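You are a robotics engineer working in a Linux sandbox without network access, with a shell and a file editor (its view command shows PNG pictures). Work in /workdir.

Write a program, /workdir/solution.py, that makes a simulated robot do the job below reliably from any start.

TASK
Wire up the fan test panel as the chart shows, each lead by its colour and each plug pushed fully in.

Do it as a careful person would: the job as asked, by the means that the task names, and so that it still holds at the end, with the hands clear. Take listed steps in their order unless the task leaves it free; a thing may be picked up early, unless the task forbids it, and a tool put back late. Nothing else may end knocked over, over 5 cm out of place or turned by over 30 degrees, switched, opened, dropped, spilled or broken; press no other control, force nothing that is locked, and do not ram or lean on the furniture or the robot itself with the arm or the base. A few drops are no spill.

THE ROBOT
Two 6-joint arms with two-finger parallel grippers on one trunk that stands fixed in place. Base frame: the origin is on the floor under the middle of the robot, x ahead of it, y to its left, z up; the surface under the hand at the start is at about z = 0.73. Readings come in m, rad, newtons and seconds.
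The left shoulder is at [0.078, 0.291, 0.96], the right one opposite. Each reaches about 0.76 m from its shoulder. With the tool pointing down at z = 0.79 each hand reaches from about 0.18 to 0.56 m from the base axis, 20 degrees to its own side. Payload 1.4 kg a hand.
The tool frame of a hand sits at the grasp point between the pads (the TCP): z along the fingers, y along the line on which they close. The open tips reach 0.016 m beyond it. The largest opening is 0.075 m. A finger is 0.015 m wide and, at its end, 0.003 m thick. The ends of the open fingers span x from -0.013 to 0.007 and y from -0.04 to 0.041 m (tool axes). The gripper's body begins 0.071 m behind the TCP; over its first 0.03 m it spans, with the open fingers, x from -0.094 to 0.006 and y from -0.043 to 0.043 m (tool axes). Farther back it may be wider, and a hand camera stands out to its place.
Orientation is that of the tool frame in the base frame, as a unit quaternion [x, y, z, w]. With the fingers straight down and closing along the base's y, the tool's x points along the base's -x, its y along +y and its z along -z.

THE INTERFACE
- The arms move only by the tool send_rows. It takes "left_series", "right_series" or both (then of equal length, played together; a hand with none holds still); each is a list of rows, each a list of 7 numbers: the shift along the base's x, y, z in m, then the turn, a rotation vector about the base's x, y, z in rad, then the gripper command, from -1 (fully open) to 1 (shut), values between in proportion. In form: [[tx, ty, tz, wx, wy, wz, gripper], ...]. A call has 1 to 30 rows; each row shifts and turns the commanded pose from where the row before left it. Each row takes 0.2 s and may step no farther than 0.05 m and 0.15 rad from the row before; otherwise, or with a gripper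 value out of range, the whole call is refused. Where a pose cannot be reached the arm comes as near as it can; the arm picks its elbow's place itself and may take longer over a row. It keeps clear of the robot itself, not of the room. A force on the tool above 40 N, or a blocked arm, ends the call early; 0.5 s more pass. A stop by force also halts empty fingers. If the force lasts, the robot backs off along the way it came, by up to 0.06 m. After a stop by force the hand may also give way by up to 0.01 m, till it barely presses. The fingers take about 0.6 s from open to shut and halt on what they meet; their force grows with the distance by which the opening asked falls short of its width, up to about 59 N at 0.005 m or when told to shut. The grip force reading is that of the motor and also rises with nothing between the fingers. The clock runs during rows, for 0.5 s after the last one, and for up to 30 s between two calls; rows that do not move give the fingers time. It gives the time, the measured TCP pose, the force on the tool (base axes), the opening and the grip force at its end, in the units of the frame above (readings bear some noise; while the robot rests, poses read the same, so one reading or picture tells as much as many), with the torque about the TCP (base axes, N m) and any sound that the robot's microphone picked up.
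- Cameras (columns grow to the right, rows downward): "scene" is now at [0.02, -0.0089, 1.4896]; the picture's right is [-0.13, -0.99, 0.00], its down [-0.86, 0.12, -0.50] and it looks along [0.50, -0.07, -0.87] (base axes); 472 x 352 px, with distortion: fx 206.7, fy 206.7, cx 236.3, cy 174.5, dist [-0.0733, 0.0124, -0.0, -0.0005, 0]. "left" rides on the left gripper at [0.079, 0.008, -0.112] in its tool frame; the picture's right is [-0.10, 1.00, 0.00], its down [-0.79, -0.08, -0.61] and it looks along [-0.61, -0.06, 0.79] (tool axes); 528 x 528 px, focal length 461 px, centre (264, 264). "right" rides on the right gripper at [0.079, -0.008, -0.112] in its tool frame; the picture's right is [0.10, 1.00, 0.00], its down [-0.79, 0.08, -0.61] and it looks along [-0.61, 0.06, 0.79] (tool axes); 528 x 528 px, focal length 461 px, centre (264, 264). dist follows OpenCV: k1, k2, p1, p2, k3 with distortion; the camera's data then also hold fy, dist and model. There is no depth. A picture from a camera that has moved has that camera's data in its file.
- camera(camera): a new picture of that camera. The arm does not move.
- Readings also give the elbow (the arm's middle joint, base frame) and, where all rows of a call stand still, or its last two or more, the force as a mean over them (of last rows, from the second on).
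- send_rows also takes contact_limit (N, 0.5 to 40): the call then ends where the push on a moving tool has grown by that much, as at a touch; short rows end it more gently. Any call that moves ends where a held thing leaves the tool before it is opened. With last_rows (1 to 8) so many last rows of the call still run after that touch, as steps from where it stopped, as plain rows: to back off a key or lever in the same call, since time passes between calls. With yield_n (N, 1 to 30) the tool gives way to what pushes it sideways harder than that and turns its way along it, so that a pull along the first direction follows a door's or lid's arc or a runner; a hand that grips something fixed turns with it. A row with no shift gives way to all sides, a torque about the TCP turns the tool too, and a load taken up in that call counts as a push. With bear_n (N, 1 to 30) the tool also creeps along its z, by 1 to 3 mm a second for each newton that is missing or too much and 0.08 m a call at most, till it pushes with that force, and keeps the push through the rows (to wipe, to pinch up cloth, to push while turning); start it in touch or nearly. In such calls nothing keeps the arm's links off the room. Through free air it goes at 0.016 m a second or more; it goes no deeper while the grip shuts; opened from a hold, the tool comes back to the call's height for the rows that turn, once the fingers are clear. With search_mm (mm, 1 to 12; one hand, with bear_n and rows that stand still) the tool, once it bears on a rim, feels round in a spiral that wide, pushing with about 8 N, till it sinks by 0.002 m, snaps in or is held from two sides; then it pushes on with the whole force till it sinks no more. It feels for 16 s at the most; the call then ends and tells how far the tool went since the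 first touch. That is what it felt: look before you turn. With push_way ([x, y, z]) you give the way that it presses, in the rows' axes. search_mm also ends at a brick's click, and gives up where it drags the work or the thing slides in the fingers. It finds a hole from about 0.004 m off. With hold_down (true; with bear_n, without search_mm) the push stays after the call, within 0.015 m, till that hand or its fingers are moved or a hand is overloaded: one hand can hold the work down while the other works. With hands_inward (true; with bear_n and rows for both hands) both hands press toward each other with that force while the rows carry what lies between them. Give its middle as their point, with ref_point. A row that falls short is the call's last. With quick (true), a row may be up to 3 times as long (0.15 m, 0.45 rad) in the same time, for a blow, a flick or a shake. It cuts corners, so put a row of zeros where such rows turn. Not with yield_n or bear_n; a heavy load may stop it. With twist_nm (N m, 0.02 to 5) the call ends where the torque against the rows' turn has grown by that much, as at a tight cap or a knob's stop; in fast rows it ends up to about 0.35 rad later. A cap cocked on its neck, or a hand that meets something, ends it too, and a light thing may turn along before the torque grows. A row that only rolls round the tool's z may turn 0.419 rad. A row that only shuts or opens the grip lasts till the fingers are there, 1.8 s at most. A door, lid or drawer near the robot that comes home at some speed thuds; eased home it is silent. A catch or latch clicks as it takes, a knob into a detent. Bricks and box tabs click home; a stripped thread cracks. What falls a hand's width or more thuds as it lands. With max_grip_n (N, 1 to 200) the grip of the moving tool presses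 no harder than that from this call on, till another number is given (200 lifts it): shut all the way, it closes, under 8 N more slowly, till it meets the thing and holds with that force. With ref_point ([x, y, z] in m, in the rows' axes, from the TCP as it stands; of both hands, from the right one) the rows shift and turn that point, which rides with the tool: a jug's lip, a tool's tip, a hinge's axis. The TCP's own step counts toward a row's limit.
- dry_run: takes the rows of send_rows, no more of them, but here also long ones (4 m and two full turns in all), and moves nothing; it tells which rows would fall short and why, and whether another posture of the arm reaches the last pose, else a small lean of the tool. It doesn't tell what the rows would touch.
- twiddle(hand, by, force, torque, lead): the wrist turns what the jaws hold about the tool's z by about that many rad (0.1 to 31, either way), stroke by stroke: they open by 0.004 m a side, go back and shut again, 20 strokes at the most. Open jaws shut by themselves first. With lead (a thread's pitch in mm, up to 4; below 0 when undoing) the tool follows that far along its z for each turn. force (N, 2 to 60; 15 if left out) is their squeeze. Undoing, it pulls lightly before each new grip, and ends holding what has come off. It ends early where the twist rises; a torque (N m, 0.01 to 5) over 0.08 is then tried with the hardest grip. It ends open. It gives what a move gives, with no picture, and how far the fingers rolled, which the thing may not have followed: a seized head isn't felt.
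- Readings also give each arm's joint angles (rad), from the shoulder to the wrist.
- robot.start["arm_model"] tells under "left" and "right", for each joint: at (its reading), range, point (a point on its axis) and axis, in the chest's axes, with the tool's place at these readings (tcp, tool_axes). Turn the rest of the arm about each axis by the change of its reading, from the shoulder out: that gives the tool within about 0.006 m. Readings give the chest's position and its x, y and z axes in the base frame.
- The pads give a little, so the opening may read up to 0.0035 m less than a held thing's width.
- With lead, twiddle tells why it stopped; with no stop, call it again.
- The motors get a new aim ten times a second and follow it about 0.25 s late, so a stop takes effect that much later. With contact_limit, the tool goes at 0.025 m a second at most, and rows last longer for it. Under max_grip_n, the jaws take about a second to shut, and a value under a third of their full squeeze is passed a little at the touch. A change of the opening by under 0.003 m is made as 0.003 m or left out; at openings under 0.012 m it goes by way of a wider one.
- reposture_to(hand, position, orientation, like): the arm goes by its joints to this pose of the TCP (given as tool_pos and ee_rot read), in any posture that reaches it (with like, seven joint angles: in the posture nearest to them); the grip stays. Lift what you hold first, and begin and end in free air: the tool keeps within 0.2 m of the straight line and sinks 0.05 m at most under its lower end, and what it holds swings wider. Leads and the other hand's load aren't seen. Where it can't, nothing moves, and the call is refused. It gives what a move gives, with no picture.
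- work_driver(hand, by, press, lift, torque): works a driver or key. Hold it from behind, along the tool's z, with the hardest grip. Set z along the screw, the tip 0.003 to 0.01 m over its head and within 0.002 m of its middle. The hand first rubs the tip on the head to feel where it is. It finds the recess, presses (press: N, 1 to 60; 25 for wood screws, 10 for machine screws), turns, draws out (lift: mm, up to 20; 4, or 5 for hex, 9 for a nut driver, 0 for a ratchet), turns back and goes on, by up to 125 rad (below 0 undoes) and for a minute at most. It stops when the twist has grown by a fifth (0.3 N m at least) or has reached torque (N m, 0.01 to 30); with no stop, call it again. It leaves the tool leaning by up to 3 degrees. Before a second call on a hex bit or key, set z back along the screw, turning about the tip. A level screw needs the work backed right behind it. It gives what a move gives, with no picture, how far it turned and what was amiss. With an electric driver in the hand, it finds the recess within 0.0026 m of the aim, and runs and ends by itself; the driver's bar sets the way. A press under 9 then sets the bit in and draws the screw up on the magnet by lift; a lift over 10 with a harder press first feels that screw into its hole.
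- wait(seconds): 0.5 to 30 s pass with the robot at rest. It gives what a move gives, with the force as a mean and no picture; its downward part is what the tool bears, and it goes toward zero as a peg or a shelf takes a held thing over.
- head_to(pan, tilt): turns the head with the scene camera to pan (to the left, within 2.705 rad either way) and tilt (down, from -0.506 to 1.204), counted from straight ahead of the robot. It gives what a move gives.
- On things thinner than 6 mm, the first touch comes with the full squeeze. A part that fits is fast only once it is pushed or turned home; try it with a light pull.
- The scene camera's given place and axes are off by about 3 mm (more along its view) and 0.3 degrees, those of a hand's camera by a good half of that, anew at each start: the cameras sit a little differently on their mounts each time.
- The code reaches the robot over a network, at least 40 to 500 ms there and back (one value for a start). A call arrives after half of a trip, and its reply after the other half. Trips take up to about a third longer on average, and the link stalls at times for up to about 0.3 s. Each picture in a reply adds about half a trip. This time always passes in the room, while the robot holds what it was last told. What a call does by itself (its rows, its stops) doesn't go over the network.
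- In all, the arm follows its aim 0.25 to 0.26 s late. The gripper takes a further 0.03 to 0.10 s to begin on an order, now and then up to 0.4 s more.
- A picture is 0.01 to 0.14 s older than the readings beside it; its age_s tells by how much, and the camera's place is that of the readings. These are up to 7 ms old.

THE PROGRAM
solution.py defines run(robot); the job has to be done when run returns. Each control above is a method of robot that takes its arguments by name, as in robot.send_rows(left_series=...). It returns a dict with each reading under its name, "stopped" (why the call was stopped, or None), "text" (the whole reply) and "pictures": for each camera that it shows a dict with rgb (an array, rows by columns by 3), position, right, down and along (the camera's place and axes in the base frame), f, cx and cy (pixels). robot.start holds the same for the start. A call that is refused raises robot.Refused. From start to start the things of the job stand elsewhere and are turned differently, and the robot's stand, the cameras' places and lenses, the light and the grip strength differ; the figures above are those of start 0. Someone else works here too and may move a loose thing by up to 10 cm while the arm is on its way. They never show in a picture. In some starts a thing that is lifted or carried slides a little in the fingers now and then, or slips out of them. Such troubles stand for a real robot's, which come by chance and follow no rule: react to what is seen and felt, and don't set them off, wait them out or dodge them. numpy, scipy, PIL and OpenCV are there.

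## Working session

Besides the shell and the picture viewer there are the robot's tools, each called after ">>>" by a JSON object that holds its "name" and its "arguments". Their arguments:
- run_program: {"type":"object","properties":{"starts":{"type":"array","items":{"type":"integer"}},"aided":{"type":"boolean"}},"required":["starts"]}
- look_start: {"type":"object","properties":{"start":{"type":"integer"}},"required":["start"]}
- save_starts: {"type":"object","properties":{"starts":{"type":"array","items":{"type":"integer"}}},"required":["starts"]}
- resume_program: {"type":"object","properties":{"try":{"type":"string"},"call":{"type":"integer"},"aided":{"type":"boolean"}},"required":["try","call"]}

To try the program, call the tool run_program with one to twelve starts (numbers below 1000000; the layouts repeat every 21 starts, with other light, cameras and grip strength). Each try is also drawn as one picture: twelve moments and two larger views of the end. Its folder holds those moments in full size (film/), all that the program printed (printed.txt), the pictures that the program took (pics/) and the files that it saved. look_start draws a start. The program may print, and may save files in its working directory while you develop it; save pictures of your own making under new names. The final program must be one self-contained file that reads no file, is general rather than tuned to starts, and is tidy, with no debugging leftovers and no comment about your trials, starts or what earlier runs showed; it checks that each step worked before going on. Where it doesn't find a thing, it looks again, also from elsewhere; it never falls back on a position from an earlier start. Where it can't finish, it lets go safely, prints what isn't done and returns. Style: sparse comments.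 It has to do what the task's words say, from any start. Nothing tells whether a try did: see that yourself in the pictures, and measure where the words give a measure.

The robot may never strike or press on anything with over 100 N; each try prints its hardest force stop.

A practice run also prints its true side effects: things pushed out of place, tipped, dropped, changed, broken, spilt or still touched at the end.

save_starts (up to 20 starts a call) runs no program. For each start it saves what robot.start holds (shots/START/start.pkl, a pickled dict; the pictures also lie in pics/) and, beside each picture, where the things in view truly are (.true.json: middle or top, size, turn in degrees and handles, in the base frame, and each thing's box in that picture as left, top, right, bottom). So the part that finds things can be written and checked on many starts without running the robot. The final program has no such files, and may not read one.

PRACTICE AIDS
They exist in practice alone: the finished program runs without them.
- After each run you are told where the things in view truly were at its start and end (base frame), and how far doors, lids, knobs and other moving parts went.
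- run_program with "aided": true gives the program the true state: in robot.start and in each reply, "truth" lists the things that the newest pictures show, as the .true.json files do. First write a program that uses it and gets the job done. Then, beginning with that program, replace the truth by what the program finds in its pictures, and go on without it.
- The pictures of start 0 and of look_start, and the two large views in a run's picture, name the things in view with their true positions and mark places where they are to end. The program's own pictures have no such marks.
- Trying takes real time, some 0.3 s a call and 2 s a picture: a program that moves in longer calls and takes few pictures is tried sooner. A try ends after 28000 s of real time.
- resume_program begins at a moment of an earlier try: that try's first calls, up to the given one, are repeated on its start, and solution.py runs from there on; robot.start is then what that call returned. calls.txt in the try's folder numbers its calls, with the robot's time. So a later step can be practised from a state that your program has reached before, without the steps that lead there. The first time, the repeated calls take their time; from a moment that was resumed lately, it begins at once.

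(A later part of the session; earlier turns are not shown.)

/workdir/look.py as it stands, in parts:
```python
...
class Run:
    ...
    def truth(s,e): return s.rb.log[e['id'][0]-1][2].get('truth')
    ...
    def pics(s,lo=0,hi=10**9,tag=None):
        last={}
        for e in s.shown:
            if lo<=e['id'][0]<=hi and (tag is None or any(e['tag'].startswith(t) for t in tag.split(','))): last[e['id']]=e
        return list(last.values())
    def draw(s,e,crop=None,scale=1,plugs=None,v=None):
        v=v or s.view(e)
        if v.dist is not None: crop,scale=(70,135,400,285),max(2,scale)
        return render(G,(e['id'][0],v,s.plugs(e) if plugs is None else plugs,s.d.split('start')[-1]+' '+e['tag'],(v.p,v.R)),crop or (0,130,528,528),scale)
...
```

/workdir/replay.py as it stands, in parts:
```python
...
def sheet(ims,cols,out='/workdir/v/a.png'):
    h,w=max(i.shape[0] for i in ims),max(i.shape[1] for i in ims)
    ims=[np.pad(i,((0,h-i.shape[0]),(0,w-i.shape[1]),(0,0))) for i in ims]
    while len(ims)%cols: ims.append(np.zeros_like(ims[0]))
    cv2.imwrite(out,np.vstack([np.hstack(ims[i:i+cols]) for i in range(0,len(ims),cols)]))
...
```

```bash
cd /workdir && cat src/b_panel.py && cat build.py harness.py look.py ends.py
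```

```text
def locate_panel(view):
    """Place and yaw of the panel in the base frame from a head picture, and how well they fit."""
    step = 0.002
    xs, ys = np.arange(0.3, 0.85, step), np.arange(-0.8, 0.8, step)
    grid = np.stack(np.broadcast_arrays(xs[:, None], ys[None], TABLE_Z + SOCKET_Z), -1)
    light = np.log(view.warp(grid, view.grey) + 5)
    spots = np.clip(gaussian_filter(light, (1.5, 6)) - gaussian_filter(light, 1.5), -0.12, 0.12)
    smooth = gaussian_filter(light, (2, 4))

    def shifted(image, dx, dy):
        return np.roll(image, (-round(dx / step), -round(dy / step)), (0, 1))

    dots = spots - (shifted(spots, 0, 0.02) + shifted(spots, 0, -0.02)) / 2
    rims = sum(np.clip(shifted(smooth, a, 0) - shifted(smooth, b, 0), -0.3, 0.3)
               for a, b in ((0.05, 0.028), (-0.014, -0.032)))
    cue, best = dots + 0.1 * rims, (-1,)
    for yaw in np.radians(np.arange(-12, 12.1)):
        score = sum(shifted(cue, -y * np.sin(yaw), y * np.cos(yaw)) for y in SOCKET_Y) / len(SOCKET_Y)
        i, j = np.unravel_index(score.argmax(), score.shape)
        if score[i, j] > best[0]:
            best = score[i, j], np.array([xs[i], ys[j], TABLE_Z]), yaw
    return best


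def log_colour(ratio):
    """Two chroma axes and the lightness of colours given as log ratios to their ground."""
    r, g, b = np.moveaxis(ratio, -1, 0)
    return np.stack([r - g, (r + g) / 2 - b, (r + g + b) / 3], -1)


def read_chart(view):
    """The lead colour for each socket, from the row of dots on the chart behind the panel, or None."""
    step = 0.002
    ys, zs = np.arange(-0.65, 0.65, step), np.arange(0.1, 0.55, step)
    flat = cv2.GaussianBlur(view.warp(on_face(ys[None], zs[:, None]) + 0.25 * X, view.rgb), (0, 0), 1)
    paper = cv2.morphologyEx(flat, cv2.MORPH_CLOSE, np.ones((5, 17)))
    colour = log_colour(np.log((flat + 8) / (paper + 8)))
    ink = np.minimum(np.linalg.norm(colour[..., :2], axis=-1), 1.0).astype(np.float32)
    spots = np.pad(ink - np.maximum(np.roll(ink, 8, 1), np.roll(ink, -8, 1)), 200)
    best = (-1,)
    for scale, slope in itertools.product(np.arange(0.7, 1.0, 0.01), np.arange(-0.2, 0.201, 0.02)):
        offsets = np.round(np.outer(SOCKET_Y * scale / step, [slope, 1])).astype(int)
        score = sum(spots[200 + i:200 + i + len(zs), 200 + j:200 + j + len(ys)] for i, j in offsets)
        if score.max() > best[0]:
            best = score.max(), offsets + np.unravel_index(score.argmax(), score.shape)
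    rows, columns = np.clip(best[1], 2, np.array(ink.shape) - 3).T
    around = np.array([colour[rows + i, columns + j] for i in (-1, 0, 1) for j in (-1, 0, 1)])
    a, b, light = np.median(around, 0).T
    chroma, hue = np.hypot(a, b), np.arctan2(b, a)
    costs = [abs(wrap(hue - np.radians(own))) + 3 * np.maximum(0.4 - chroma, 0) for own in HUES.values()]
    costs += [2 * np.maximum(chroma - 0.15, 0) + np.maximum(sign * (light + middle), 0) * 2
              for sign, middle in ((1, 0.7), (-1, 0.35))]
    costs = np.repeat(costs, 2, 0).T
    sockets, slots = linear_sum_assignment(costs ** 2)
    note('chart', best[0], costs[sockets, slots], np.degrees(hue).round(), chroma, light)
    return [COLOURS[k // 2] for k in slots] if costs[sockets, slots].max() < 0.6 else None


def match_sockets(view):
    """Pairs dark discs with sockets when the camera's pose is still far off."""
    ys, zs = np.arange(-0.42, 0.42, 0.001), np.arange(-0.04, 0.12, 0.001)
    flat = view.sample(on_face(ys[None], zs[:, None]))
    seen = cv2.erode(np.isfinite(flat).astype(np.uint8), np.ones((19, 19)))[11:-11, 11:-11] > 0
    flat = np.log(np.nan_to_num(flat, nan=1) + 5).astype(np.float32)
    r = np.hypot(*np.mgrid[-11:12, -11:12])
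    ring, area = np.clip(r - 7, 0, 1).astype(np.float32), (r < 11.5).astype(np.float32)
    fit = np.nan_to_num(cv2.matchTemplate(flat, ring, cv2.TM_CCOEFF_NORMED, mask=area), posinf=0, neginf=0)
    kernel = ring * area / (ring * area).sum() - (1 - ring) / (1 - ring).sum()
    fit[~seen | (cv2.filter2D(flat, -1, kernel)[11:-11, 11:-11] < 0.25)] = 0
    rows, columns = np.nonzero((fit == maximum_filter(fit, 15)) & (fit > 0.72))
    discs = ys[columns + 11] + 1j * (zs[rows + 11] - SOCKET_Z)
    options = {}
    for (i, j), (a, b) in itertools.product(itertools.combinations(range(len(discs)), 2),
                                            itertools.permutations(range(len(NAMES)), 2)):
        scale, offset = (SOCKET_Y[a] - SOCKET_Y[b]) / (discs[i] - discs[j]), abs(SOCKET_Y[a] - discs[i])
        if abs(abs(scale) - 1) > 0.18 or abs(np.angle(scale)) > 0.22 or offset > 0.08:
            continue
        mapped = (discs - discs[i]) * scale + SOCKET_Y[a]
        apart = abs(mapped[:, None] - SOCKET_Y)
        near = apart.min(1) < 0.004
        score = near.sum() - (~near & (abs(mapped.imag) < 0.004)).sum() - offset / 0.08
        key = tuple(np.nonzero(near)[0]), tuple(apart.argmin(1)[near])
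        options[key] = max(score, options.get(key, -9))
    if not options:
        return None
    found, sockets = max(options, key=options.get)
    pairs = dict(zip(found, sockets))
    rivals = [s for key, s in options.items() if any(pairs.get(i, k) != k for i, k in zip(*key))]
    if len(found) < 4 or options[found, sockets] - max(rivals, default=-9) < 0.6:
        return None
    discs = discs[list(found)]
    return on_face(SOCKET_Y[list(sockets)], SOCKET_Z), view.project(on_face(discs.real, discs.imag + SOCKET_Z))


def peak(profiles, k):
    """Sub-sample place of the extreme at index k of each row."""
    i = np.arange(len(k))
    a, b, c = profiles[i, k - 1], profiles[i, k], profiles[i, k + 1]
    bend = a - 2 * b + c
    return k + np.clip((a - c) / np.where(abs(bend) > 1e-9, 2 * bend, np.inf), -1, 1)


def empty_sockets(view, span):
    """The sockets that show as a full dark disc, with the pixel of its middle."""
    angles = np.linspace(0, 2 * np.pi, 32, endpoint=False)
    radii = np.arange(SOCKET_R - 0.0025, SOCKET_R + span + 0.002, 0.0002)
    basis, found = np.c_[np.cos(angles), np.sin(angles), np.ones(32)], {}
    for k, y in enumerate(SOCKET_Y):
        rays = view.sample(on_face(y + np.outer(basis[:, 0], radii), SOCKET_Z + np.outer(basis[:, 1], radii)))
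        good = np.isfinite(rays).all(1) & (rays[:, -1] > 1.3 * rays[:, 0])
        if good.sum() < 25:
            continue
        slope = gaussian_filter1d(np.nan_to_num(rays), 2, axis=1, order=1, mode='nearest')
        rim = radii[0] + 0.0002 * peak(slope, slope[:, 1:-1].argmax(1) + 1)
        for limit in (0.0012, 0.0006, 0.0004):
            circle = np.linalg.lstsq(basis[good], rim[good], rcond=None)[0]
            good &= abs(basis @ circle - rim) < limit
        if good.sum() >= 25 and abs(circle[2] - SOCKET_R) < 0.0006:
            found[k] = view.project(on_face(y + circle[0], SOCKET_Z + circle[1]))
    return found


def frame_lines(view, span):
    """Points of the printed frames, the pixels where they show and the normals there."""
    marks = []
    for a, b in GROUPS:
        left, right = SOCKET_Y[a] + FRAME_SIDE, SOCKET_Y[b] - FRAME_SIDE
        marks += [(0, y, z, 0, 0, 1) for y in np.arange(right + 0.006, left - 0.004, 0.008)
                  for z in (FRAME_TOP, FRAME_BOTTOM)]
        marks += [(0, y, z, 0, 1, 0) for z in np.arange(FRAME_BOTTOM + 0.006, FRAME_TOP - 0.004, 0.008)
                  for y in (left, right)]
    marks = np.array(marks)
    marks = marks[np.isfinite(view.sample(marks[:, :3]))]
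    points, normals = marks[:, :3], marks[:, 3:]
    along, offsets = np.cross(normals, X), np.arange(-span - 0.0018, span + 0.0019, 0.0002)
    profiles = view.sample(points[:, None, None] + normals[:, None, None] * offsets[:, None, None]
                           + along[:, None, None] * np.linspace(-0.003, 0.003, 7)[:, None]).mean(2)
    light = np.log(gaussian_filter1d(np.nan_to_num(profiles), 1.5, axis=1) + 5)
    depth = np.minimum(light[:, :-16], light[:, 16:]) - light[:, 8:-8]
    k, i = depth[:, 1:-1].argmax(1) + 9, np.arange(len(points))
    good = np.isfinite(profiles).all(1) & (depth[i, k - 8] > 0.08)
    for _ in range(2):
        k = k + np.argmin([light[i, k - 1], light[i, k], light[i, k + 1]], 0) - 1
    shown = points + normals * (offsets[0] + 0.0002 * peak(light, k))[:, None]
    uv = view.project(shown)
    tangent = unit(view.project(shown + along * 0.001) - uv)
    return points[good], uv[good], (tangent[:, ::-1] * [-1, 1])[good]


class Lettering:
    """The panel's print, learnt from early pictures; it still shows when the sockets are taken."""
    STEP = 0.0005

    def __init__(self):
        self.ys = np.arange(-0.35, 0.35, self.STEP)
        self.zs = np.arange(-0.01, 0.11, self.STEP)
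        self.ink = np.zeros((len(self.zs), len(self.ys)), np.float32)
        self.quality = np.zeros_like(self.ink)

    def flatten(self, view):
        grid = on_face(self.ys[None], self.zs[:, None])
        seen = view.warp(grid, view.free) > 0.99
        light = np.log(view.warp(grid, view.grey) + 5)
        light[~seen] = np.median(light[seen]) if seen.any() else 0
        paper = cv2.morphologyEx(cv2.GaussianBlur(light, (0, 0), 1), cv2.MORPH_CLOSE, np.ones((15, 15)))
        return np.clip(paper - light, -0.1, 0.8), seen

    def learn(self, view):
        ink, seen = self.flatten(view)
        distance = np.linalg.norm(on_face(self.ys, 0.065) - view.p, axis=1)
        quality = (cv2.erode(seen.astype(np.uint8), np.ones((9, 9))) * (-view.p[0] / distance ** 2)).astype(np.float32)
        better = quality > self.quality
        self.ink[better], self.quality[better] = ink[better], quality[better]

    def match(self, view, span):
        """Points of the print and the pixels where they show."""
        ink, seen = self.flatten(view)
        reach, half, points, shown = round(span / self.STEP) + 1, 13, [], []
        for z, y in itertools.product((0.0585, 0.076), np.arange(-0.325, 0.326, 0.01)):
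            i, j = round((z - self.zs[0]) / self.STEP), round((y - self.ys[0]) / self.STEP)
            patch = np.s_[i - half:i + half + 1, j - half:j + half + 1]
            if not seen[patch].all() or not self.quality[patch].all():
                continue
            if (self.ink[patch] > 0.3).mean() < 0.15 or j < half + reach or j + half + reach >= len(self.ys):
                continue
            window = ink[i - half - reach:i + half + reach + 1, j - half - reach:j + half + reach + 1]
            fit = cv2.matchTemplate(window, self.ink[patch], cv2.TM_CCOEFF_NORMED)
            a, b = np.unravel_index(fit.argmax(), fit.shape)
            if fit[a, b] > 0.8 and 0 < a < 2 * reach and 0 < b < 2 * reach:
                dz, dy = peak(np.array([fit[:, b], fit[a]]), np.array([a, b])) - reach
                points.append([0, self.ys[j], self.zs[i]])
                shown.append([0, self.ys[j] + dy * self.STEP, self.zs[i] + dz * self.STEP])
        return np.reshape(points, (-1, 3)), view.project(np.reshape(shown, (-1, 3)))


def register(view, prior, lettering):
    """Corrects a hand view's pose by the panel's face. Gives the shift and its covariance, or None."""
    start = view.p, view.R, view.tool

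    def solve(points, pixels, noise, lines):
        view.p, view.R, view.tool = start
        allowed = np.r_[points, lines[0]]

        def residuals(shift):
            p, R = view.moved(shift)
            local = (allowed - p) @ R
            uv = local[:, :2] / local[:, 2:] * view.f + view.centre
            return np.r_[(uv[:len(points)] - pixels).ravel(), ((uv[len(points):] - lines[1]) * lines[2]).sum(1)]

        noise = np.r_[np.repeat(noise, 2), np.full(len(lines[0]), 0.35)]
        shift, cov, weights = robust_fit(residuals, noise, prior, steps=10)
        view.move(shift)
        return shift, cov, weights

    def give_up():
        view.p, view.R, view.tool = start

    if np.sqrt(np.trace(prior[3:, 3:])) > 0.03:
        pairs = match_sockets(view)
        if pairs is None:
            return None
        solve(*pairs, np.full(len(pairs[0]), 1.5), (np.zeros((0, 3)), np.zeros((0, 2)), np.zeros((0, 2))))
    for span in (0.006, 0.002, 0.001):
        discs, (letters, shown) = empty_sockets(view, min(span, 0.003)), lettering.match(view, span)
        lines = frame_lines(view, min(span, 0.004))
        if len(lines[0]) + 4 * len(discs) + 2 * len(letters) < 16:
            return give_up()
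        points = np.r_[on_face(SOCKET_Y[list(discs)], SOCKET_Z), letters]
        pixels = np.r_[np.reshape(list(discs.values()), (-1, 2)), shown]
        shift, cov, weights = solve(points, pixels, np.r_[[0.15] * len(discs), [0.4] * len(letters)], lines)
    if (weights > 0.5).mean() < 0.7 or shift @ np.linalg.solve(prior, shift) > 250:
        return give_up()
    view.registered, view.empty = True, set(discs)
    return shift, cov


def locate_fingers(shots, mount):
    """Where a hand camera truly sits on its gripper, from the fingers' outlines."""
    position, R = mount
    stations = np.concatenate([np.linspace(FINGER[2], FINGER[3], 14)[1:-1], np.linspace(FINGER[4], FINGER[5], 6)[1:-1],
                               [(FINGER[3] + FINGER[4]) / 2] * 5])
    ahead = np.repeat([FINGER[3] - FINGER[2], FINGER[5] - FINGER[4], FINGER[4] - FINGER[3]], [12, 4, 5], 0)
    shifts = np.stack(np.meshgrid(*[np.arange(-0.005, 0.0051, 0.00025)] * 3), -1).reshape(-1, 3)
    local = shifts @ R
    shifts = shifts[abs(local[:, 2]) < 0.004]
    score = -(shifts ** 2).sum(1) / 0.0015 ** 2 * 0.02
    for picture, width in shots:
        view = View(picture, position, R)
        light = gaussian_filter(np.log(view.grey + 10), 1.0)
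        slope = np.stack(np.gradient(light)[::-1], -1)
        for sign in (-1, 1):
            use = np.r_[np.ones(12), np.full(4, width > 0.03), np.ones(5)] > 0
            points = ((stations + Y * width / 2) * [1, sign, 1])[use]
            tangent = unit(view.project(points + (ahead * [1, sign, 1])[use] * 0.01) - view.project(points))
            outward = tangent[:, ::-1] * [1, -1] * -sign
            uv = np.round(view.project(points - shifts[:, None])).astype(int)
            score += np.clip((slope[uv[..., 1], uv[..., 0]] * outward).sum(-1), -0.05, 0.2).sum(1)
    weight = np.exp((score - score.max()) / 0.2)
    return position + weight @ shifts / weight.sum(), R


import sys,glob,re
def source(extra=()):
    return '\n\n'.join(open(f).read().strip('\n')+'\n' for f in sorted(glob.glob('/workdir/src/*.py'))+list(extra))
if __name__=='__main__':
    if sys.argv[1:]==['final']:
        s=''.join(l for l in source().splitlines(True) if not re.match(r'\s*(note|show)\(',l) and not l.rstrip().endswith('# dev'))
    else:
        s=source(sys.argv[1:])+open('/workdir/harness.py').read()
    compile(s,'solution.py','exec'); open('/workdir/solution.py','w').write(s); print(len(s.splitlines()),'lines')


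import pickle as _pickle, traceback as _tb
_notes, _run = [], run
def note(*a):
    _notes.append(' '.join(np.array2string(np.asarray(x), precision=2, suppress_small=True, max_line_width=200) if isinstance(x, np.ndarray) else '%.3f' % x if isinstance(x, float) else str(x) for x in a))
_shown, _count = [], [0]
def show(view, *plugs, tag=''):
    _shown.append(dict(n=_count[0], id=view.id, p=view.p, R=view.R, tool=view.tool, width=getattr(view, 'width', None), reg=view.registered, tag=tag,
                       plugs=[(p.colour, p.shoulder, p.way, p.score) for p in plugs if p is not None]))
_init, _mask = View.__init__, View.mask_fingers
def _tagged(self, picture, *a):
    _init(self, picture, *a); self.id = picture.get('id')
def _masked(self, width):
    _mask(self, width); self.width = width
View.__init__, View.mask_fingers = _tagged, _masked
class _Recorder:
    def __init__(s, robot): s.robot, s.start, s.Refused, s.log = robot, robot.start, robot.Refused, []
    def __getattr__(s, name):
        def call(**k):
            try: r = getattr(s.robot, name)(**k)
            except s.Refused as e:
                s.log.append((name, k, str(e))); note('#%d %s REFUSED %s' % (len(s.log), name, e)); raise
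            _count[0] = len(s.log) + 1
            for c, p in r.get('pictures', {}).items(): p['id'] = (_count[0], c)
            s.log.append((name, k, {**r, 'pictures': {c: {a: b for a, b in p.items() if a != 'rgb'} for c, p in r.get('pictures', {}).items()}}))
            note('   #%d %s t=%s %s' % (len(s.log), name, r.get('time'), r.get('stopped') or ''))
            return r
        return call
def run(robot):
    rec = _Recorder(robot)
    try: _run(rec)
    except Exception: print(_tb.format_exc()); note(_tb.format_exc())
    _pickle.dump((robot.start, rec.log), open('log.pkl', 'wb'))
    _pickle.dump(_shown, open('shown.pkl', 'wb'))
    open('notes.txt', 'w').write('\n'.join(_notes) + '\n')
from replay import *
G=load(build.source(),None,quiet=True); globals().update({k:v for k,v in G.items() if k not in('run','shown')})
class Run:
    def __init__(s,name):
        s.d='/workdir/runs/'+name; s.rb=Fake(s.d); s.shown=pickle.load(open(s.d+'/shown.pkl','rb'))
    def view(s,e):
        n,c=e['id']; pic=dict(s.rb.log[n-1][2]['pictures'][c]); pic['rgb']=cv2.imread(pic['file'])[...,::-1]
        v=View(pic,e['p'],e['R']); v.tool=e['tool']; v.registered=e['reg']
        if e['width'] is not None: v.mask_fingers(e['width'])
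        return v
    def plugs(s,e): return [Plug(*p) for p in e['plugs']]
    def truth(s,e): return s.rb.log[e['id'][0]-1][2].get('truth')
    def at(s,n): return [e for e in s.shown if e['id'][0]==n][-1]
    def pics(s,lo=0,hi=10**9,tag=None):
        last={}
        for e in s.shown:
            if lo<=e['id'][0]<=hi and (tag is None or any(e['tag'].startswith(t) for t in tag.split(','))): last[e['id']]=e
        return list(last.values())
    def draw(s,e,crop=None,scale=1,plugs=None,v=None):
        v=v or s.view(e)
        if v.dist is not None: crop,scale=(70,135,400,285),max(2,scale)
        return render(G,(e['id'][0],v,s.plugs(e) if plugs is None else plugs,s.d.split('start')[-1]+' '+e['tag'],(v.p,v.R)),crop or (0,130,528,528),scale)
if __name__=='__main__':
    r=Run(sys.argv[1]); es=r.pics(int(sys.argv[2]),int(sys.argv[3]),sys.argv[4] if len(sys.argv)>4 else None)
    ims=[r.draw(e) for e in es[:16]]; ims=[cv2.resize(i,(528,int(528*i.shape[0]/i.shape[1]))) for i in ims]; sheet(ims,4 if len(ims)>9 else 3); print(len(es))
import sys,glob,cv2,os
from replay import sheet
ims=[]
for d in sys.argv[1:]:
    f=sorted(glob.glob(f'runs/{d}/pics/*_scene.png'),key=lambda f:int(os.path.basename(f).split('_')[0]))[-1]
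    im=cv2.resize(cv2.imread(f)[135:285,70:400],None,fx=2.5,fy=2.5,interpolation=cv2.INTER_CUBIC); cv2.putText(im,d,(5,18),0,.6,(0,255,255),2); ims.append(im)
sheet(ims,2)
```

```bash
cd /workdir && ls runs | tail -20; ls runs/008_start0 | head -20; ls shots/0; cat shots/0/pics/*scene*.true.json | head -c 2500; python3 ends.py 008_start0 008_start2 008_start3 008_start4
```

```text
002_start1
003_start0
004_start0
004_start10
004_start2
005_start10
005_start2
006_start0
006_start10
006_start2
007_start10
007_start2
008_start0
008_start10
008_start2
008_start3
008_start4
008_start5
calls.txt
film
film.png
log.pkl
notes.txt
pics
printed.txt
shown.pkl
solution.py
pics
start.pkl
{"time_s": 0.0, "things": [{"name": "yellow test lead", "centre": [0.463, 0.369, 0.733], "corners": [[0.54, 0.444, 0.736], [0.381, 0.361, 0.732], [0.402, 0.314, 0.732], [0.575, 0.386, 0.736]], "top_z": 0.737, "box": [117, 169, 147, 202]}, {"name": "yellow test plug", "centre": [0.562, 0.457, 0.736], "size": [0.013, 0.013, 0.055], "yaw": -59.0, "tilt": 90, "foot_top_z": [0.73, 0.743], "box": [112, 161, 118, 170]}, {"name": "yellow test plug", "centre": [0.597, 0.399, 0.736], "size": [0.013, 0.013, 0.055], "yaw": -59.0, "tilt": 90, "foot_top_z": [0.73, 0.743]}, {"name": "red test lead", "centre": [0.346, 0.304, 0.734], "corners": [[0.272, 0.338, 0.732], [0.264, 0.291, 0.732], [0.441, 0.274, 0.736], [0.446, 0.313, 0.737]], "top_z": 0.739, "box": [134, 185, 156, 231]}, {"name": "red test plug", "centre": [0.471, 0.32, 0.738], "size": [0.013, 0.013, 0.055], "yaw": 105.0, "tilt": 92, "foot_top_z": [0.729, 0.747], "box": [142, 174, 147, 185]}, {"name": "red test plug", "centre": [0.464, 0.263, 0.736], "size": [0.013, 0.013, 0.055], "yaw": 65.0, "tilt": 90, "foot_top_z": [0.73, 0.743], "box": [154, 174, 161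, 185]}, {"name": "green test lead", "centre": [0.36, 0.2, 0.733], "corners": [[0.301, 0.256, 0.732], [0.278, 0.21, 0.732], [0.444, 0.133, 0.736], [0.469, 0.182, 0.736]], "top_z": 0.737, "box": [157, 176, 189, 223]}, {"name": "green test plug", "centre": [0.493, 0.172, 0.736], "size": [0.013, 0.013, 0.055], "yaw": -112.0, "tilt": 90, "foot_top_z": [0.73, 0.743], "box": [177, 165, 182, 176]}, {"name": "green test plug", "centre": [0.467, 0.123, 0.736], "size": [0.013, 0.013, 0.055], "yaw": -112.0, "tilt": 90, "foot_top_z": [0.73, 0.743], "box": [188, 169, 194, 181]}, {"name": "black test lead", "centre": [0.347, 0.0, 0.733], "corners": [[0.45, 0.04, 0.736], [0.267, 0.021, 0.732], [0.27, -0.031, 0.732], [0.454, -0.028, 0.736]], "top_z": 0.737, "box": [211, 174, 236, 220]}, {"name": "black test plug", "centre": [0.476, 0.041, 0.736], "size": [0.013, 0.013, 0.055], "yaw": -87.0, "tilt": 90, "foot_top_z": [0.73, 0.743], "box": [208, 165, 213, 176]}, {"name": "black test plug", "centre": [0.479, -0.027, 0.736], "size": [0.013, 0.013, 0.055], "yaw": -87.0, "tilt": 90, "foot_top_z": [0.73, 0.743], "box": [224, 165, 228, 174]}, {"name": "white test lead", "centre": [0.299, -0.183, 0.734], "corners": [[0.398, -0.104, 0.736], [0.217, -0.194, 0.732], [0.238, -0.242, 0.732], [0.387, -0.177, 0.737]], "top_z": 0.738, "box": [247, 184, 291, 224]}, {"name": "white test plug", "c
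```

View /workdir/v/a.png

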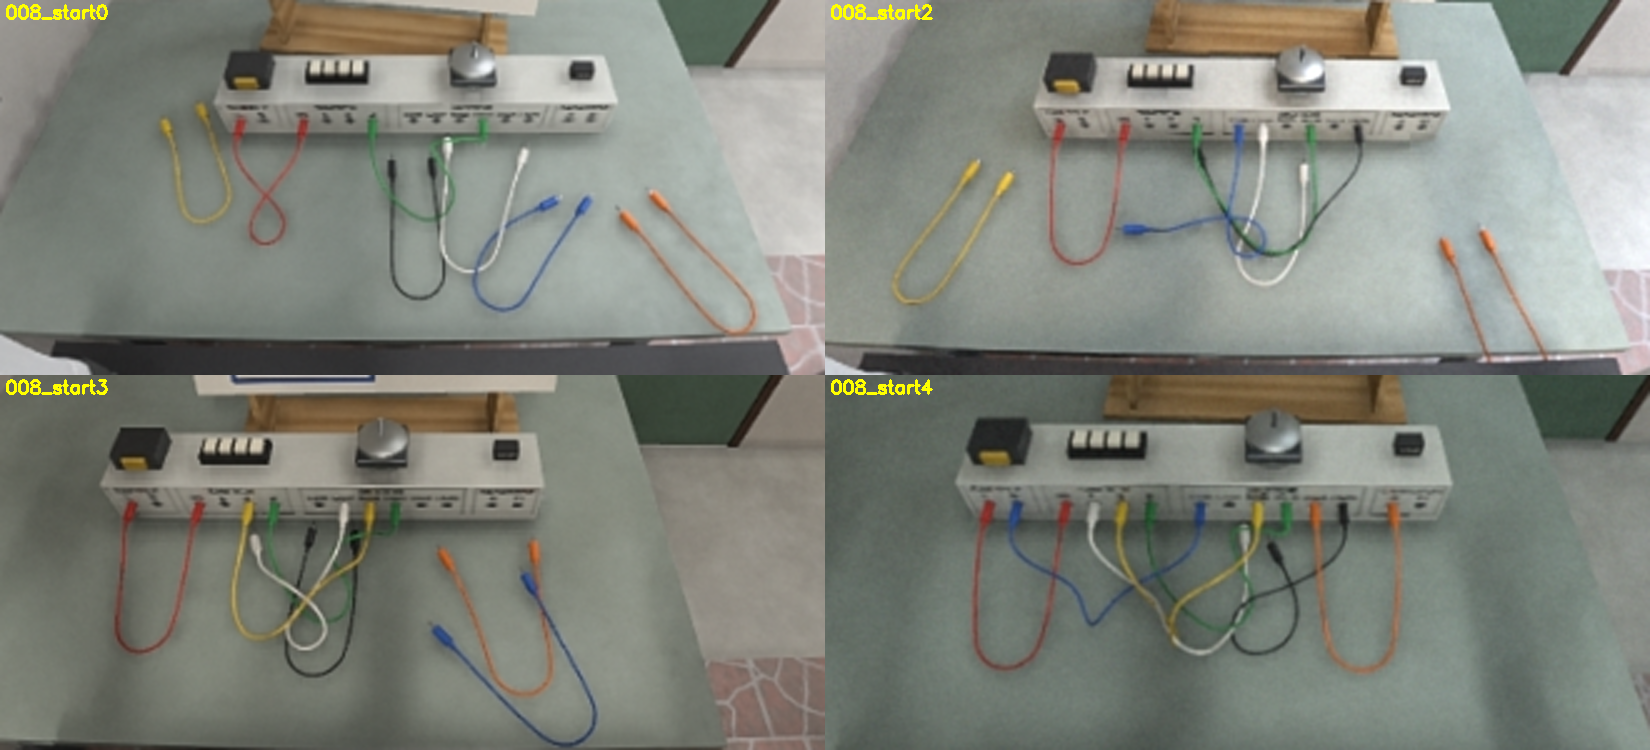

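```bash
cd /workdir && cat replay.py | head -80; cat g21.py; ls start0/pics
```

```text
import pickle,glob,sys,os,build,numpy as np,cv2
np.set_printoptions(suppress=True,linewidth=200,precision=2)
class End(BaseException): pass
class Fake:
    class Refused(Exception): pass
    def __init__(s,d,upto=10**9):
        s.start,s.log=pickle.load(open(d+'/log.pkl','rb')); s.n=0; s.upto=upto
        files={c:[f for f in sorted(glob.glob(f'{d}/pics/*_{c}.png'),key=lambda f:int(os.path.basename(f).split('_')[0])) if not os.path.basename(f).startswith('000_')] for c in ('left','right','scene')}
        for name,k,r in s.log:
            if isinstance(r,dict):
                for c,p in r['pictures'].items(): p['file']=files[c].pop(0)
    def __getattr__(s,name):
        def call(**k):
            if s.n>=min(len(s.log),s.upto) or s.log[s.n][0]!=name: print('replay ends at',s.n,name); raise End
            r=s.log[s.n][2]; s.n+=1
            if isinstance(r,str): raise s.Refused(r)
            return {**r,'pictures':{c:{**p,'rgb':cv2.imread(p['file'])[...,::-1].copy()} for c,p in r['pictures'].items()}}
        return call
def fmt(*a): return ' '.join(np.array2string(np.asarray(x),precision=2,suppress_small=True,max_line_width=200) if isinstance(x,np.ndarray) else '%.3f'%x if isinstance(x,float) else str(x) for x in a)
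def load(src,robot,quiet=False):
    G={'shown':[]}
    exec(compile(src,'sol','exec'),G)
    G['note']=(lambda *a:None) if quiet else lambda *a:print('#%d'%robot.n,fmt(*a))
    def show(view,*plugs,tag=''):
        G['shown'].append((robot.n,view,[p for p in plugs if p is not None],tag,(view.p,view.R)))
    G['show']=show
    return G
def render(G,item,crop=None,scale=2):
    n,v,plugs,tag,(v.p,v.R)=item
    hand=v.dist is None; H,W=v.grey.shape
    im=v.rgb[...,::-1].astype(np.uint8); im=cv2.resize(im[::-1,::-1] if hand else im,None,fx=scale,fy=scale,interpolation=cv2.INTER_CUBIC)
    px=lambda u:tuple(np.round((((np.array([W,H])-.5-u) if hand else u+.5)*scale-.5)).clip(-9999,9999).astype(int).tolist())
    for pl in plugs:
        pts,_=G['plug_outline'](v,pl.shoulder,pl.way)
        for u in v.project(G['plug_points'](pts,pl.shoulder,pl.way)): cv2.circle(im,px(u),0 if scale<3 else 1,(255,0,255),-1)
        cv2.circle(im,px(v.project(pl.shoulder+pl.way*.014)),2,(255,255,0),-1)
    for k in range(14): cv2.drawMarker(im,px(v.project(G['socket'](k))),(0,255,0),0,5)
    if crop: im=im[crop[1]*scale:crop[3]*scale,crop[0]*scale:crop[2]*scale].copy()
    cv2.putText(im,f'#{n} {tag}'+('' if v.registered or not hand else ' UNREG'),(5,18),0,.6,(0,255,255),2)
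    return im
def sheet(ims,cols,out='/workdir/v/a.png'):
    h,w=max(i.shape[0] for i in ims),max(i.shape[1] for i in ims)
    ims=[np.pad(i,((0,h-i.shape[0]),(0,w-i.shape[1]),(0,0))) for i in ims]
    while len(ims)%cols: ims.append(np.zeros_like(ims[0]))
    cv2.imwrite(out,np.vstack([np.hstack(ims[i:i+cols]) for i in range(0,len(ims),cols)]))
def replay(d,upto=10**9,own=False,extra=(),quiet=False):
    rb=Fake(d,upto)
    src=open(d+'/solution.py').read().split('import pickle as _pickle')[0] if own else build.source(extra)
    G=load(src,rb,quiet)
    try: G['run'](rb)
    except End: pass
    return G,rb
import pickle,re,collections
for s in (0,2,3,4,5,10):
    st,log=pickle.load(open(f'runs/008_start{s}/log.pkl','rb'))
    print('==',s)
    for i,(n,k,r) in enumerate(log):
        if n!='send_rows' or isinstance(r,str): 
            if isinstance(r,str): print(i+1,r)
            continue
        extra=[l for l in r['text'].split('\n') if not re.match(r'(time|left_|right_|chest|head pan|heard|stops so|(left|right) joints allow|truth|\{)',l)]
        if extra and 'blocked' not in extra[0]: print(i+1,list(k),len(list(k.values())[0]),[e[:330] for e in extra], 'STOP' if r['stopped'] else '')
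000_left.json
000_left.png
000_right.json
000_right.png
000_scene.json
000_scene.png
```

```bash
cd /workdir && cat g23.py; python3 - <<'E'
from look import *
for s in (0,2,3,4,5,10):
    r=Run(f'008_start{s}')
    import collections
    print(s,collections.Counter(e['tag'] for e in r.pics()))
r=Run('008_start4'); e=r.pics(tag='lying black')[0]; print([ (t['name'],t['centre'],t.get('yaw')) for t in r.truth(e)][:30] if not isinstance(r.truth(e),dict) else r.truth(e).keys())
E
python3 g23.py 'lying black' 4
```

```text
from look import *
ims=[]
for s in (0,2,3,4,5,10):
    r=Run(f'008_start{s}')
    es=r.pics(tag=sys.argv[1])
    ims+=[r.draw(e) for e in es[:int(sys.argv[2])]]
print(len(ims)); sheet(ims[:20],4)
0 Counter({'held': 28, 'hover': 8, 'lying white': 8, 'down': 7, '': 6, 'seated': 5, 'lying yellow': 5, 'lying green': 3, 'scene': 2, 'lying red': 2, 'after red': 1, 'spot': 1, 'after green': 1, 'after white': 1, 'after black': 1, 'after blue': 1, 'after orange': 1, 'after yellow': 1, 'end': 1})
2 Counter({'hover': 25, 'held': 22, 'down': 20, 'lying black': 19, 'lying white': 17, 'lying blue': 10, 'scene': 8, 'seated': 7, '': 6, 'spot': 5, 'lying orange': 5, 'lying yellow': 5, 'lying red': 2, 'lying green': 2, 'after red': 1, 'after green': 1, 'after white': 1, 'after black': 1, 'after blue': 1, 'after orange': 1, 'after yellow': 1, 'end': 1})
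3 Counter({'held': 47, 'hover': 29, 'down': 21, 'seated': 8, '': 6, 'lying black': 6, 'scene': 5, 'lying white': 5, 'lying blue': 5, 'lying orange': 5, 'lying yellow': 5, 'lying red': 2, 'lying green': 2, 'spot': 2, 'after red': 1, 'after green': 1, 'after white': 1, 'after black': 1, 'after blue': 1, 'after orange': 1, 'after yellow': 1, 'end': 1})
4 Counter({'held': 58, 'hover': 20, 'down': 17, 'seated': 13, '': 6, 'lying black': 6, 'lying white': 3, 'scene': 2, 'lying red': 2, 'lying green': 2, 'lying blue': 2, 'lying orange': 2, 'lying yellow': 2, 'after red': 1, 'after green': 1, 'after white': 1, 'after black': 1, 'after blue': 1, 'after orange': 1, 'after yellow': 1, 'end': 1})
5 Counter({'held': 32, 'hover': 27, 'down': 21, 'lying black': 10, 'seated': 8, '': 6, 'lying blue': 5, 'lying yellow': 5, 'lying white': 3, 'scene': 2, 'lying red': 2, 'lying green': 2, 'lying orange': 2, 'after red': 1, 'after green': 1, 'after white': 1, 'after black': 1, 'after blue': 1, 'after orange': 1, 'after yellow': 1, 'end': 1})
10 Counter({'held': 57, 'hover': 16, 'down': 13, 'seated': 12, 'lying black': 7, '': 6, 'scene': 2, 'lying red': 2, 'lying green': 2, 'lying white': 2, 'lying blue': 2, 'lying orange': 2, 'lying yellow': 2, 'after red': 1, 'after green': 1, 'after white': 1, 'spot': 1, 'after black': 1, 'after blue': 1, 'after orange': 1, 'after yellow': 1, 'end': 1})
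[('yellow test lead', [0.266, 0.449, 0.733], None), ('yellow test plug', [0.401, 0.449, 0.736], -102.0), ('yellow test plug', [0.384, 0.382, 0.736], -110.0), ('red test lead', [0.409, 0.303, 0.751], None), ('red test plug', [0.536, 0.355, 0.772], -90.0), ('red test plug', [0.536, 0.245, 0.772], -90.0), ('green test lead', [0.439, 0.039, 0.759], None), ('green test plug', [0.536, 0.125, 0.772], -90.0), ('green test plug', [0.536, -0.065, 0.772], -91.0), ('black test lead', [0.339, 0.081, 0.733], None), ('black test plug', [0.473, 0.063, 0.736], -112.0), ('black test plug', [0.447, 0.0, 0.736], -113.0), ('white test lead', [0.409, 0.116, 0.757], None), ('white test plug', [0.518, -0.001, 0.736], 54.0), ('white test plug', [0.536, 0.205, 0.772], -90.0), ('blue test lead', [0.328, -0.132, 0.733], None)]
20
```

View /workdir/v/a.png

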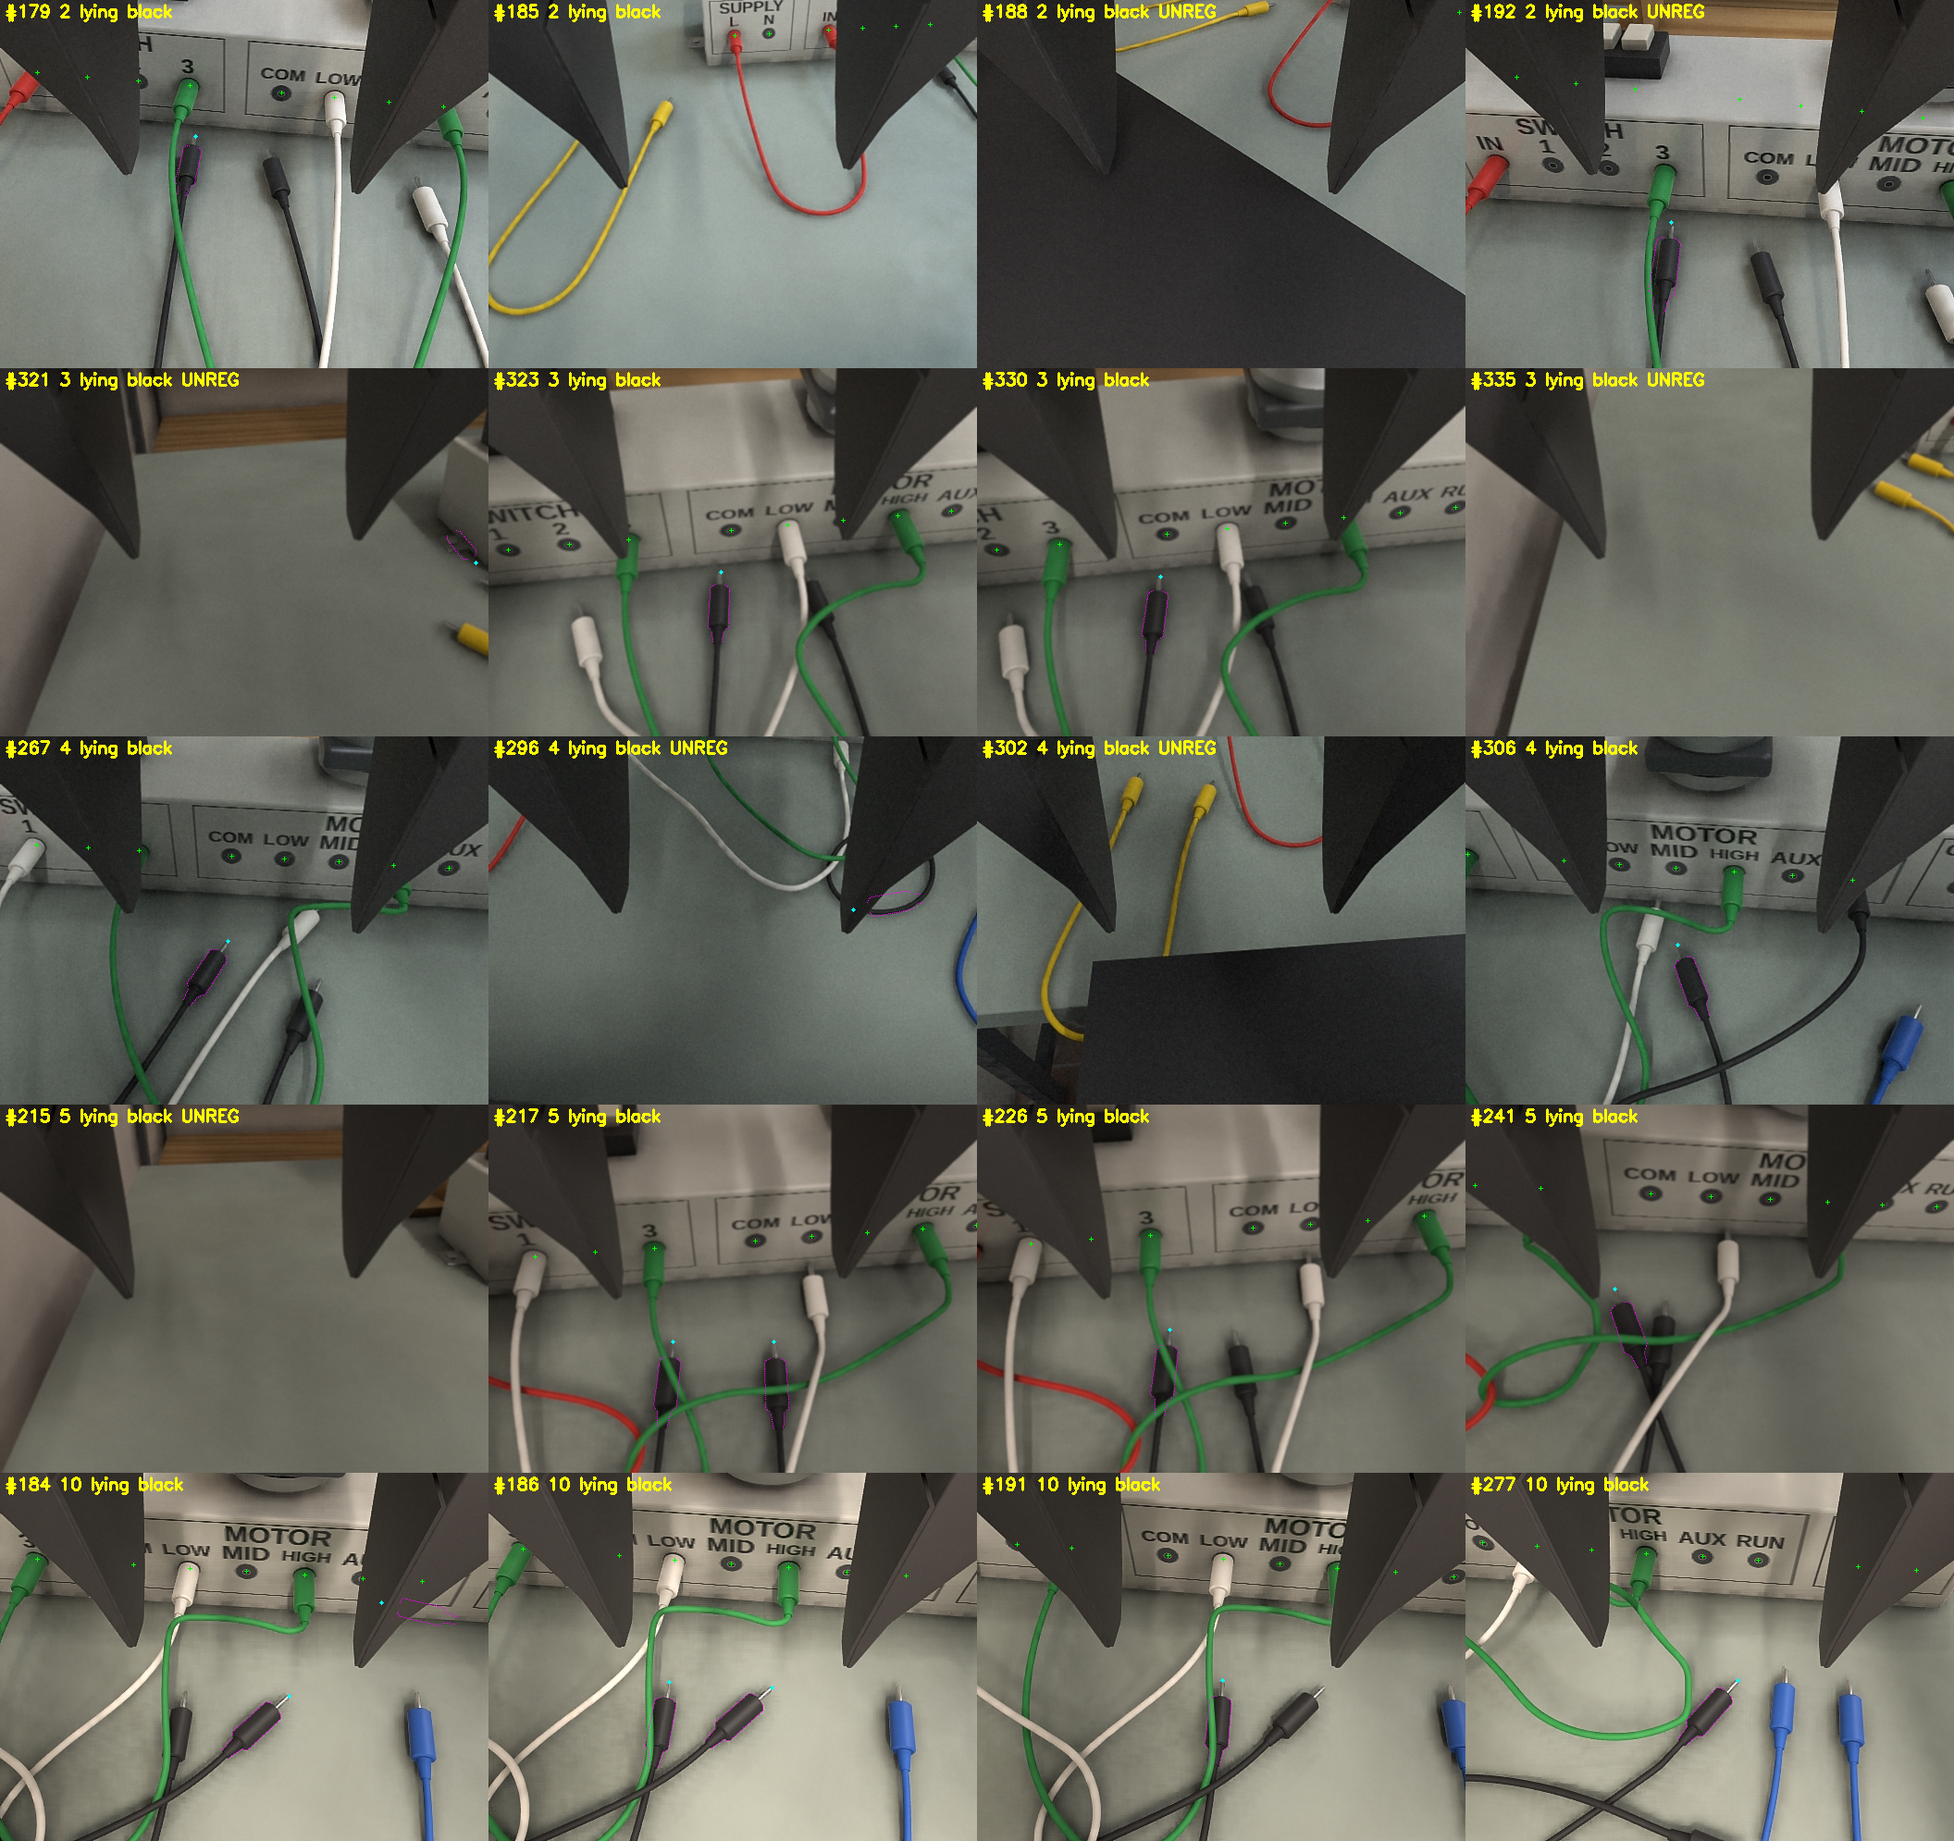

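```bash
cd /workdir && cat > g25.py <<'E'
from look import *
ims=[]
tag,col,per=sys.argv[1],sys.argv[2].split(','),int(sys.argv[3])
for s in (0,2,3,4,5,10):
    r=Run(f'008_start{s}')
    for c in col:
        es=[e for e in r.pics(tag=tag) if e['plugs'] and e['plugs'][0][0]==c]
        es=es[::max(1,len(es)//per)][:per]
        ims+=[r.draw(e,(164,190,364,440),2 if len(sys.argv)<5 else 1) for e in es]
ims=[cv2.resize(i,(300,375),interpolation=cv2.INTER_AREA) for i in ims]
print(len(ims)); sheet(ims[:24],6)
E
python3 g25.py held white,black 3
```

```text
27
```

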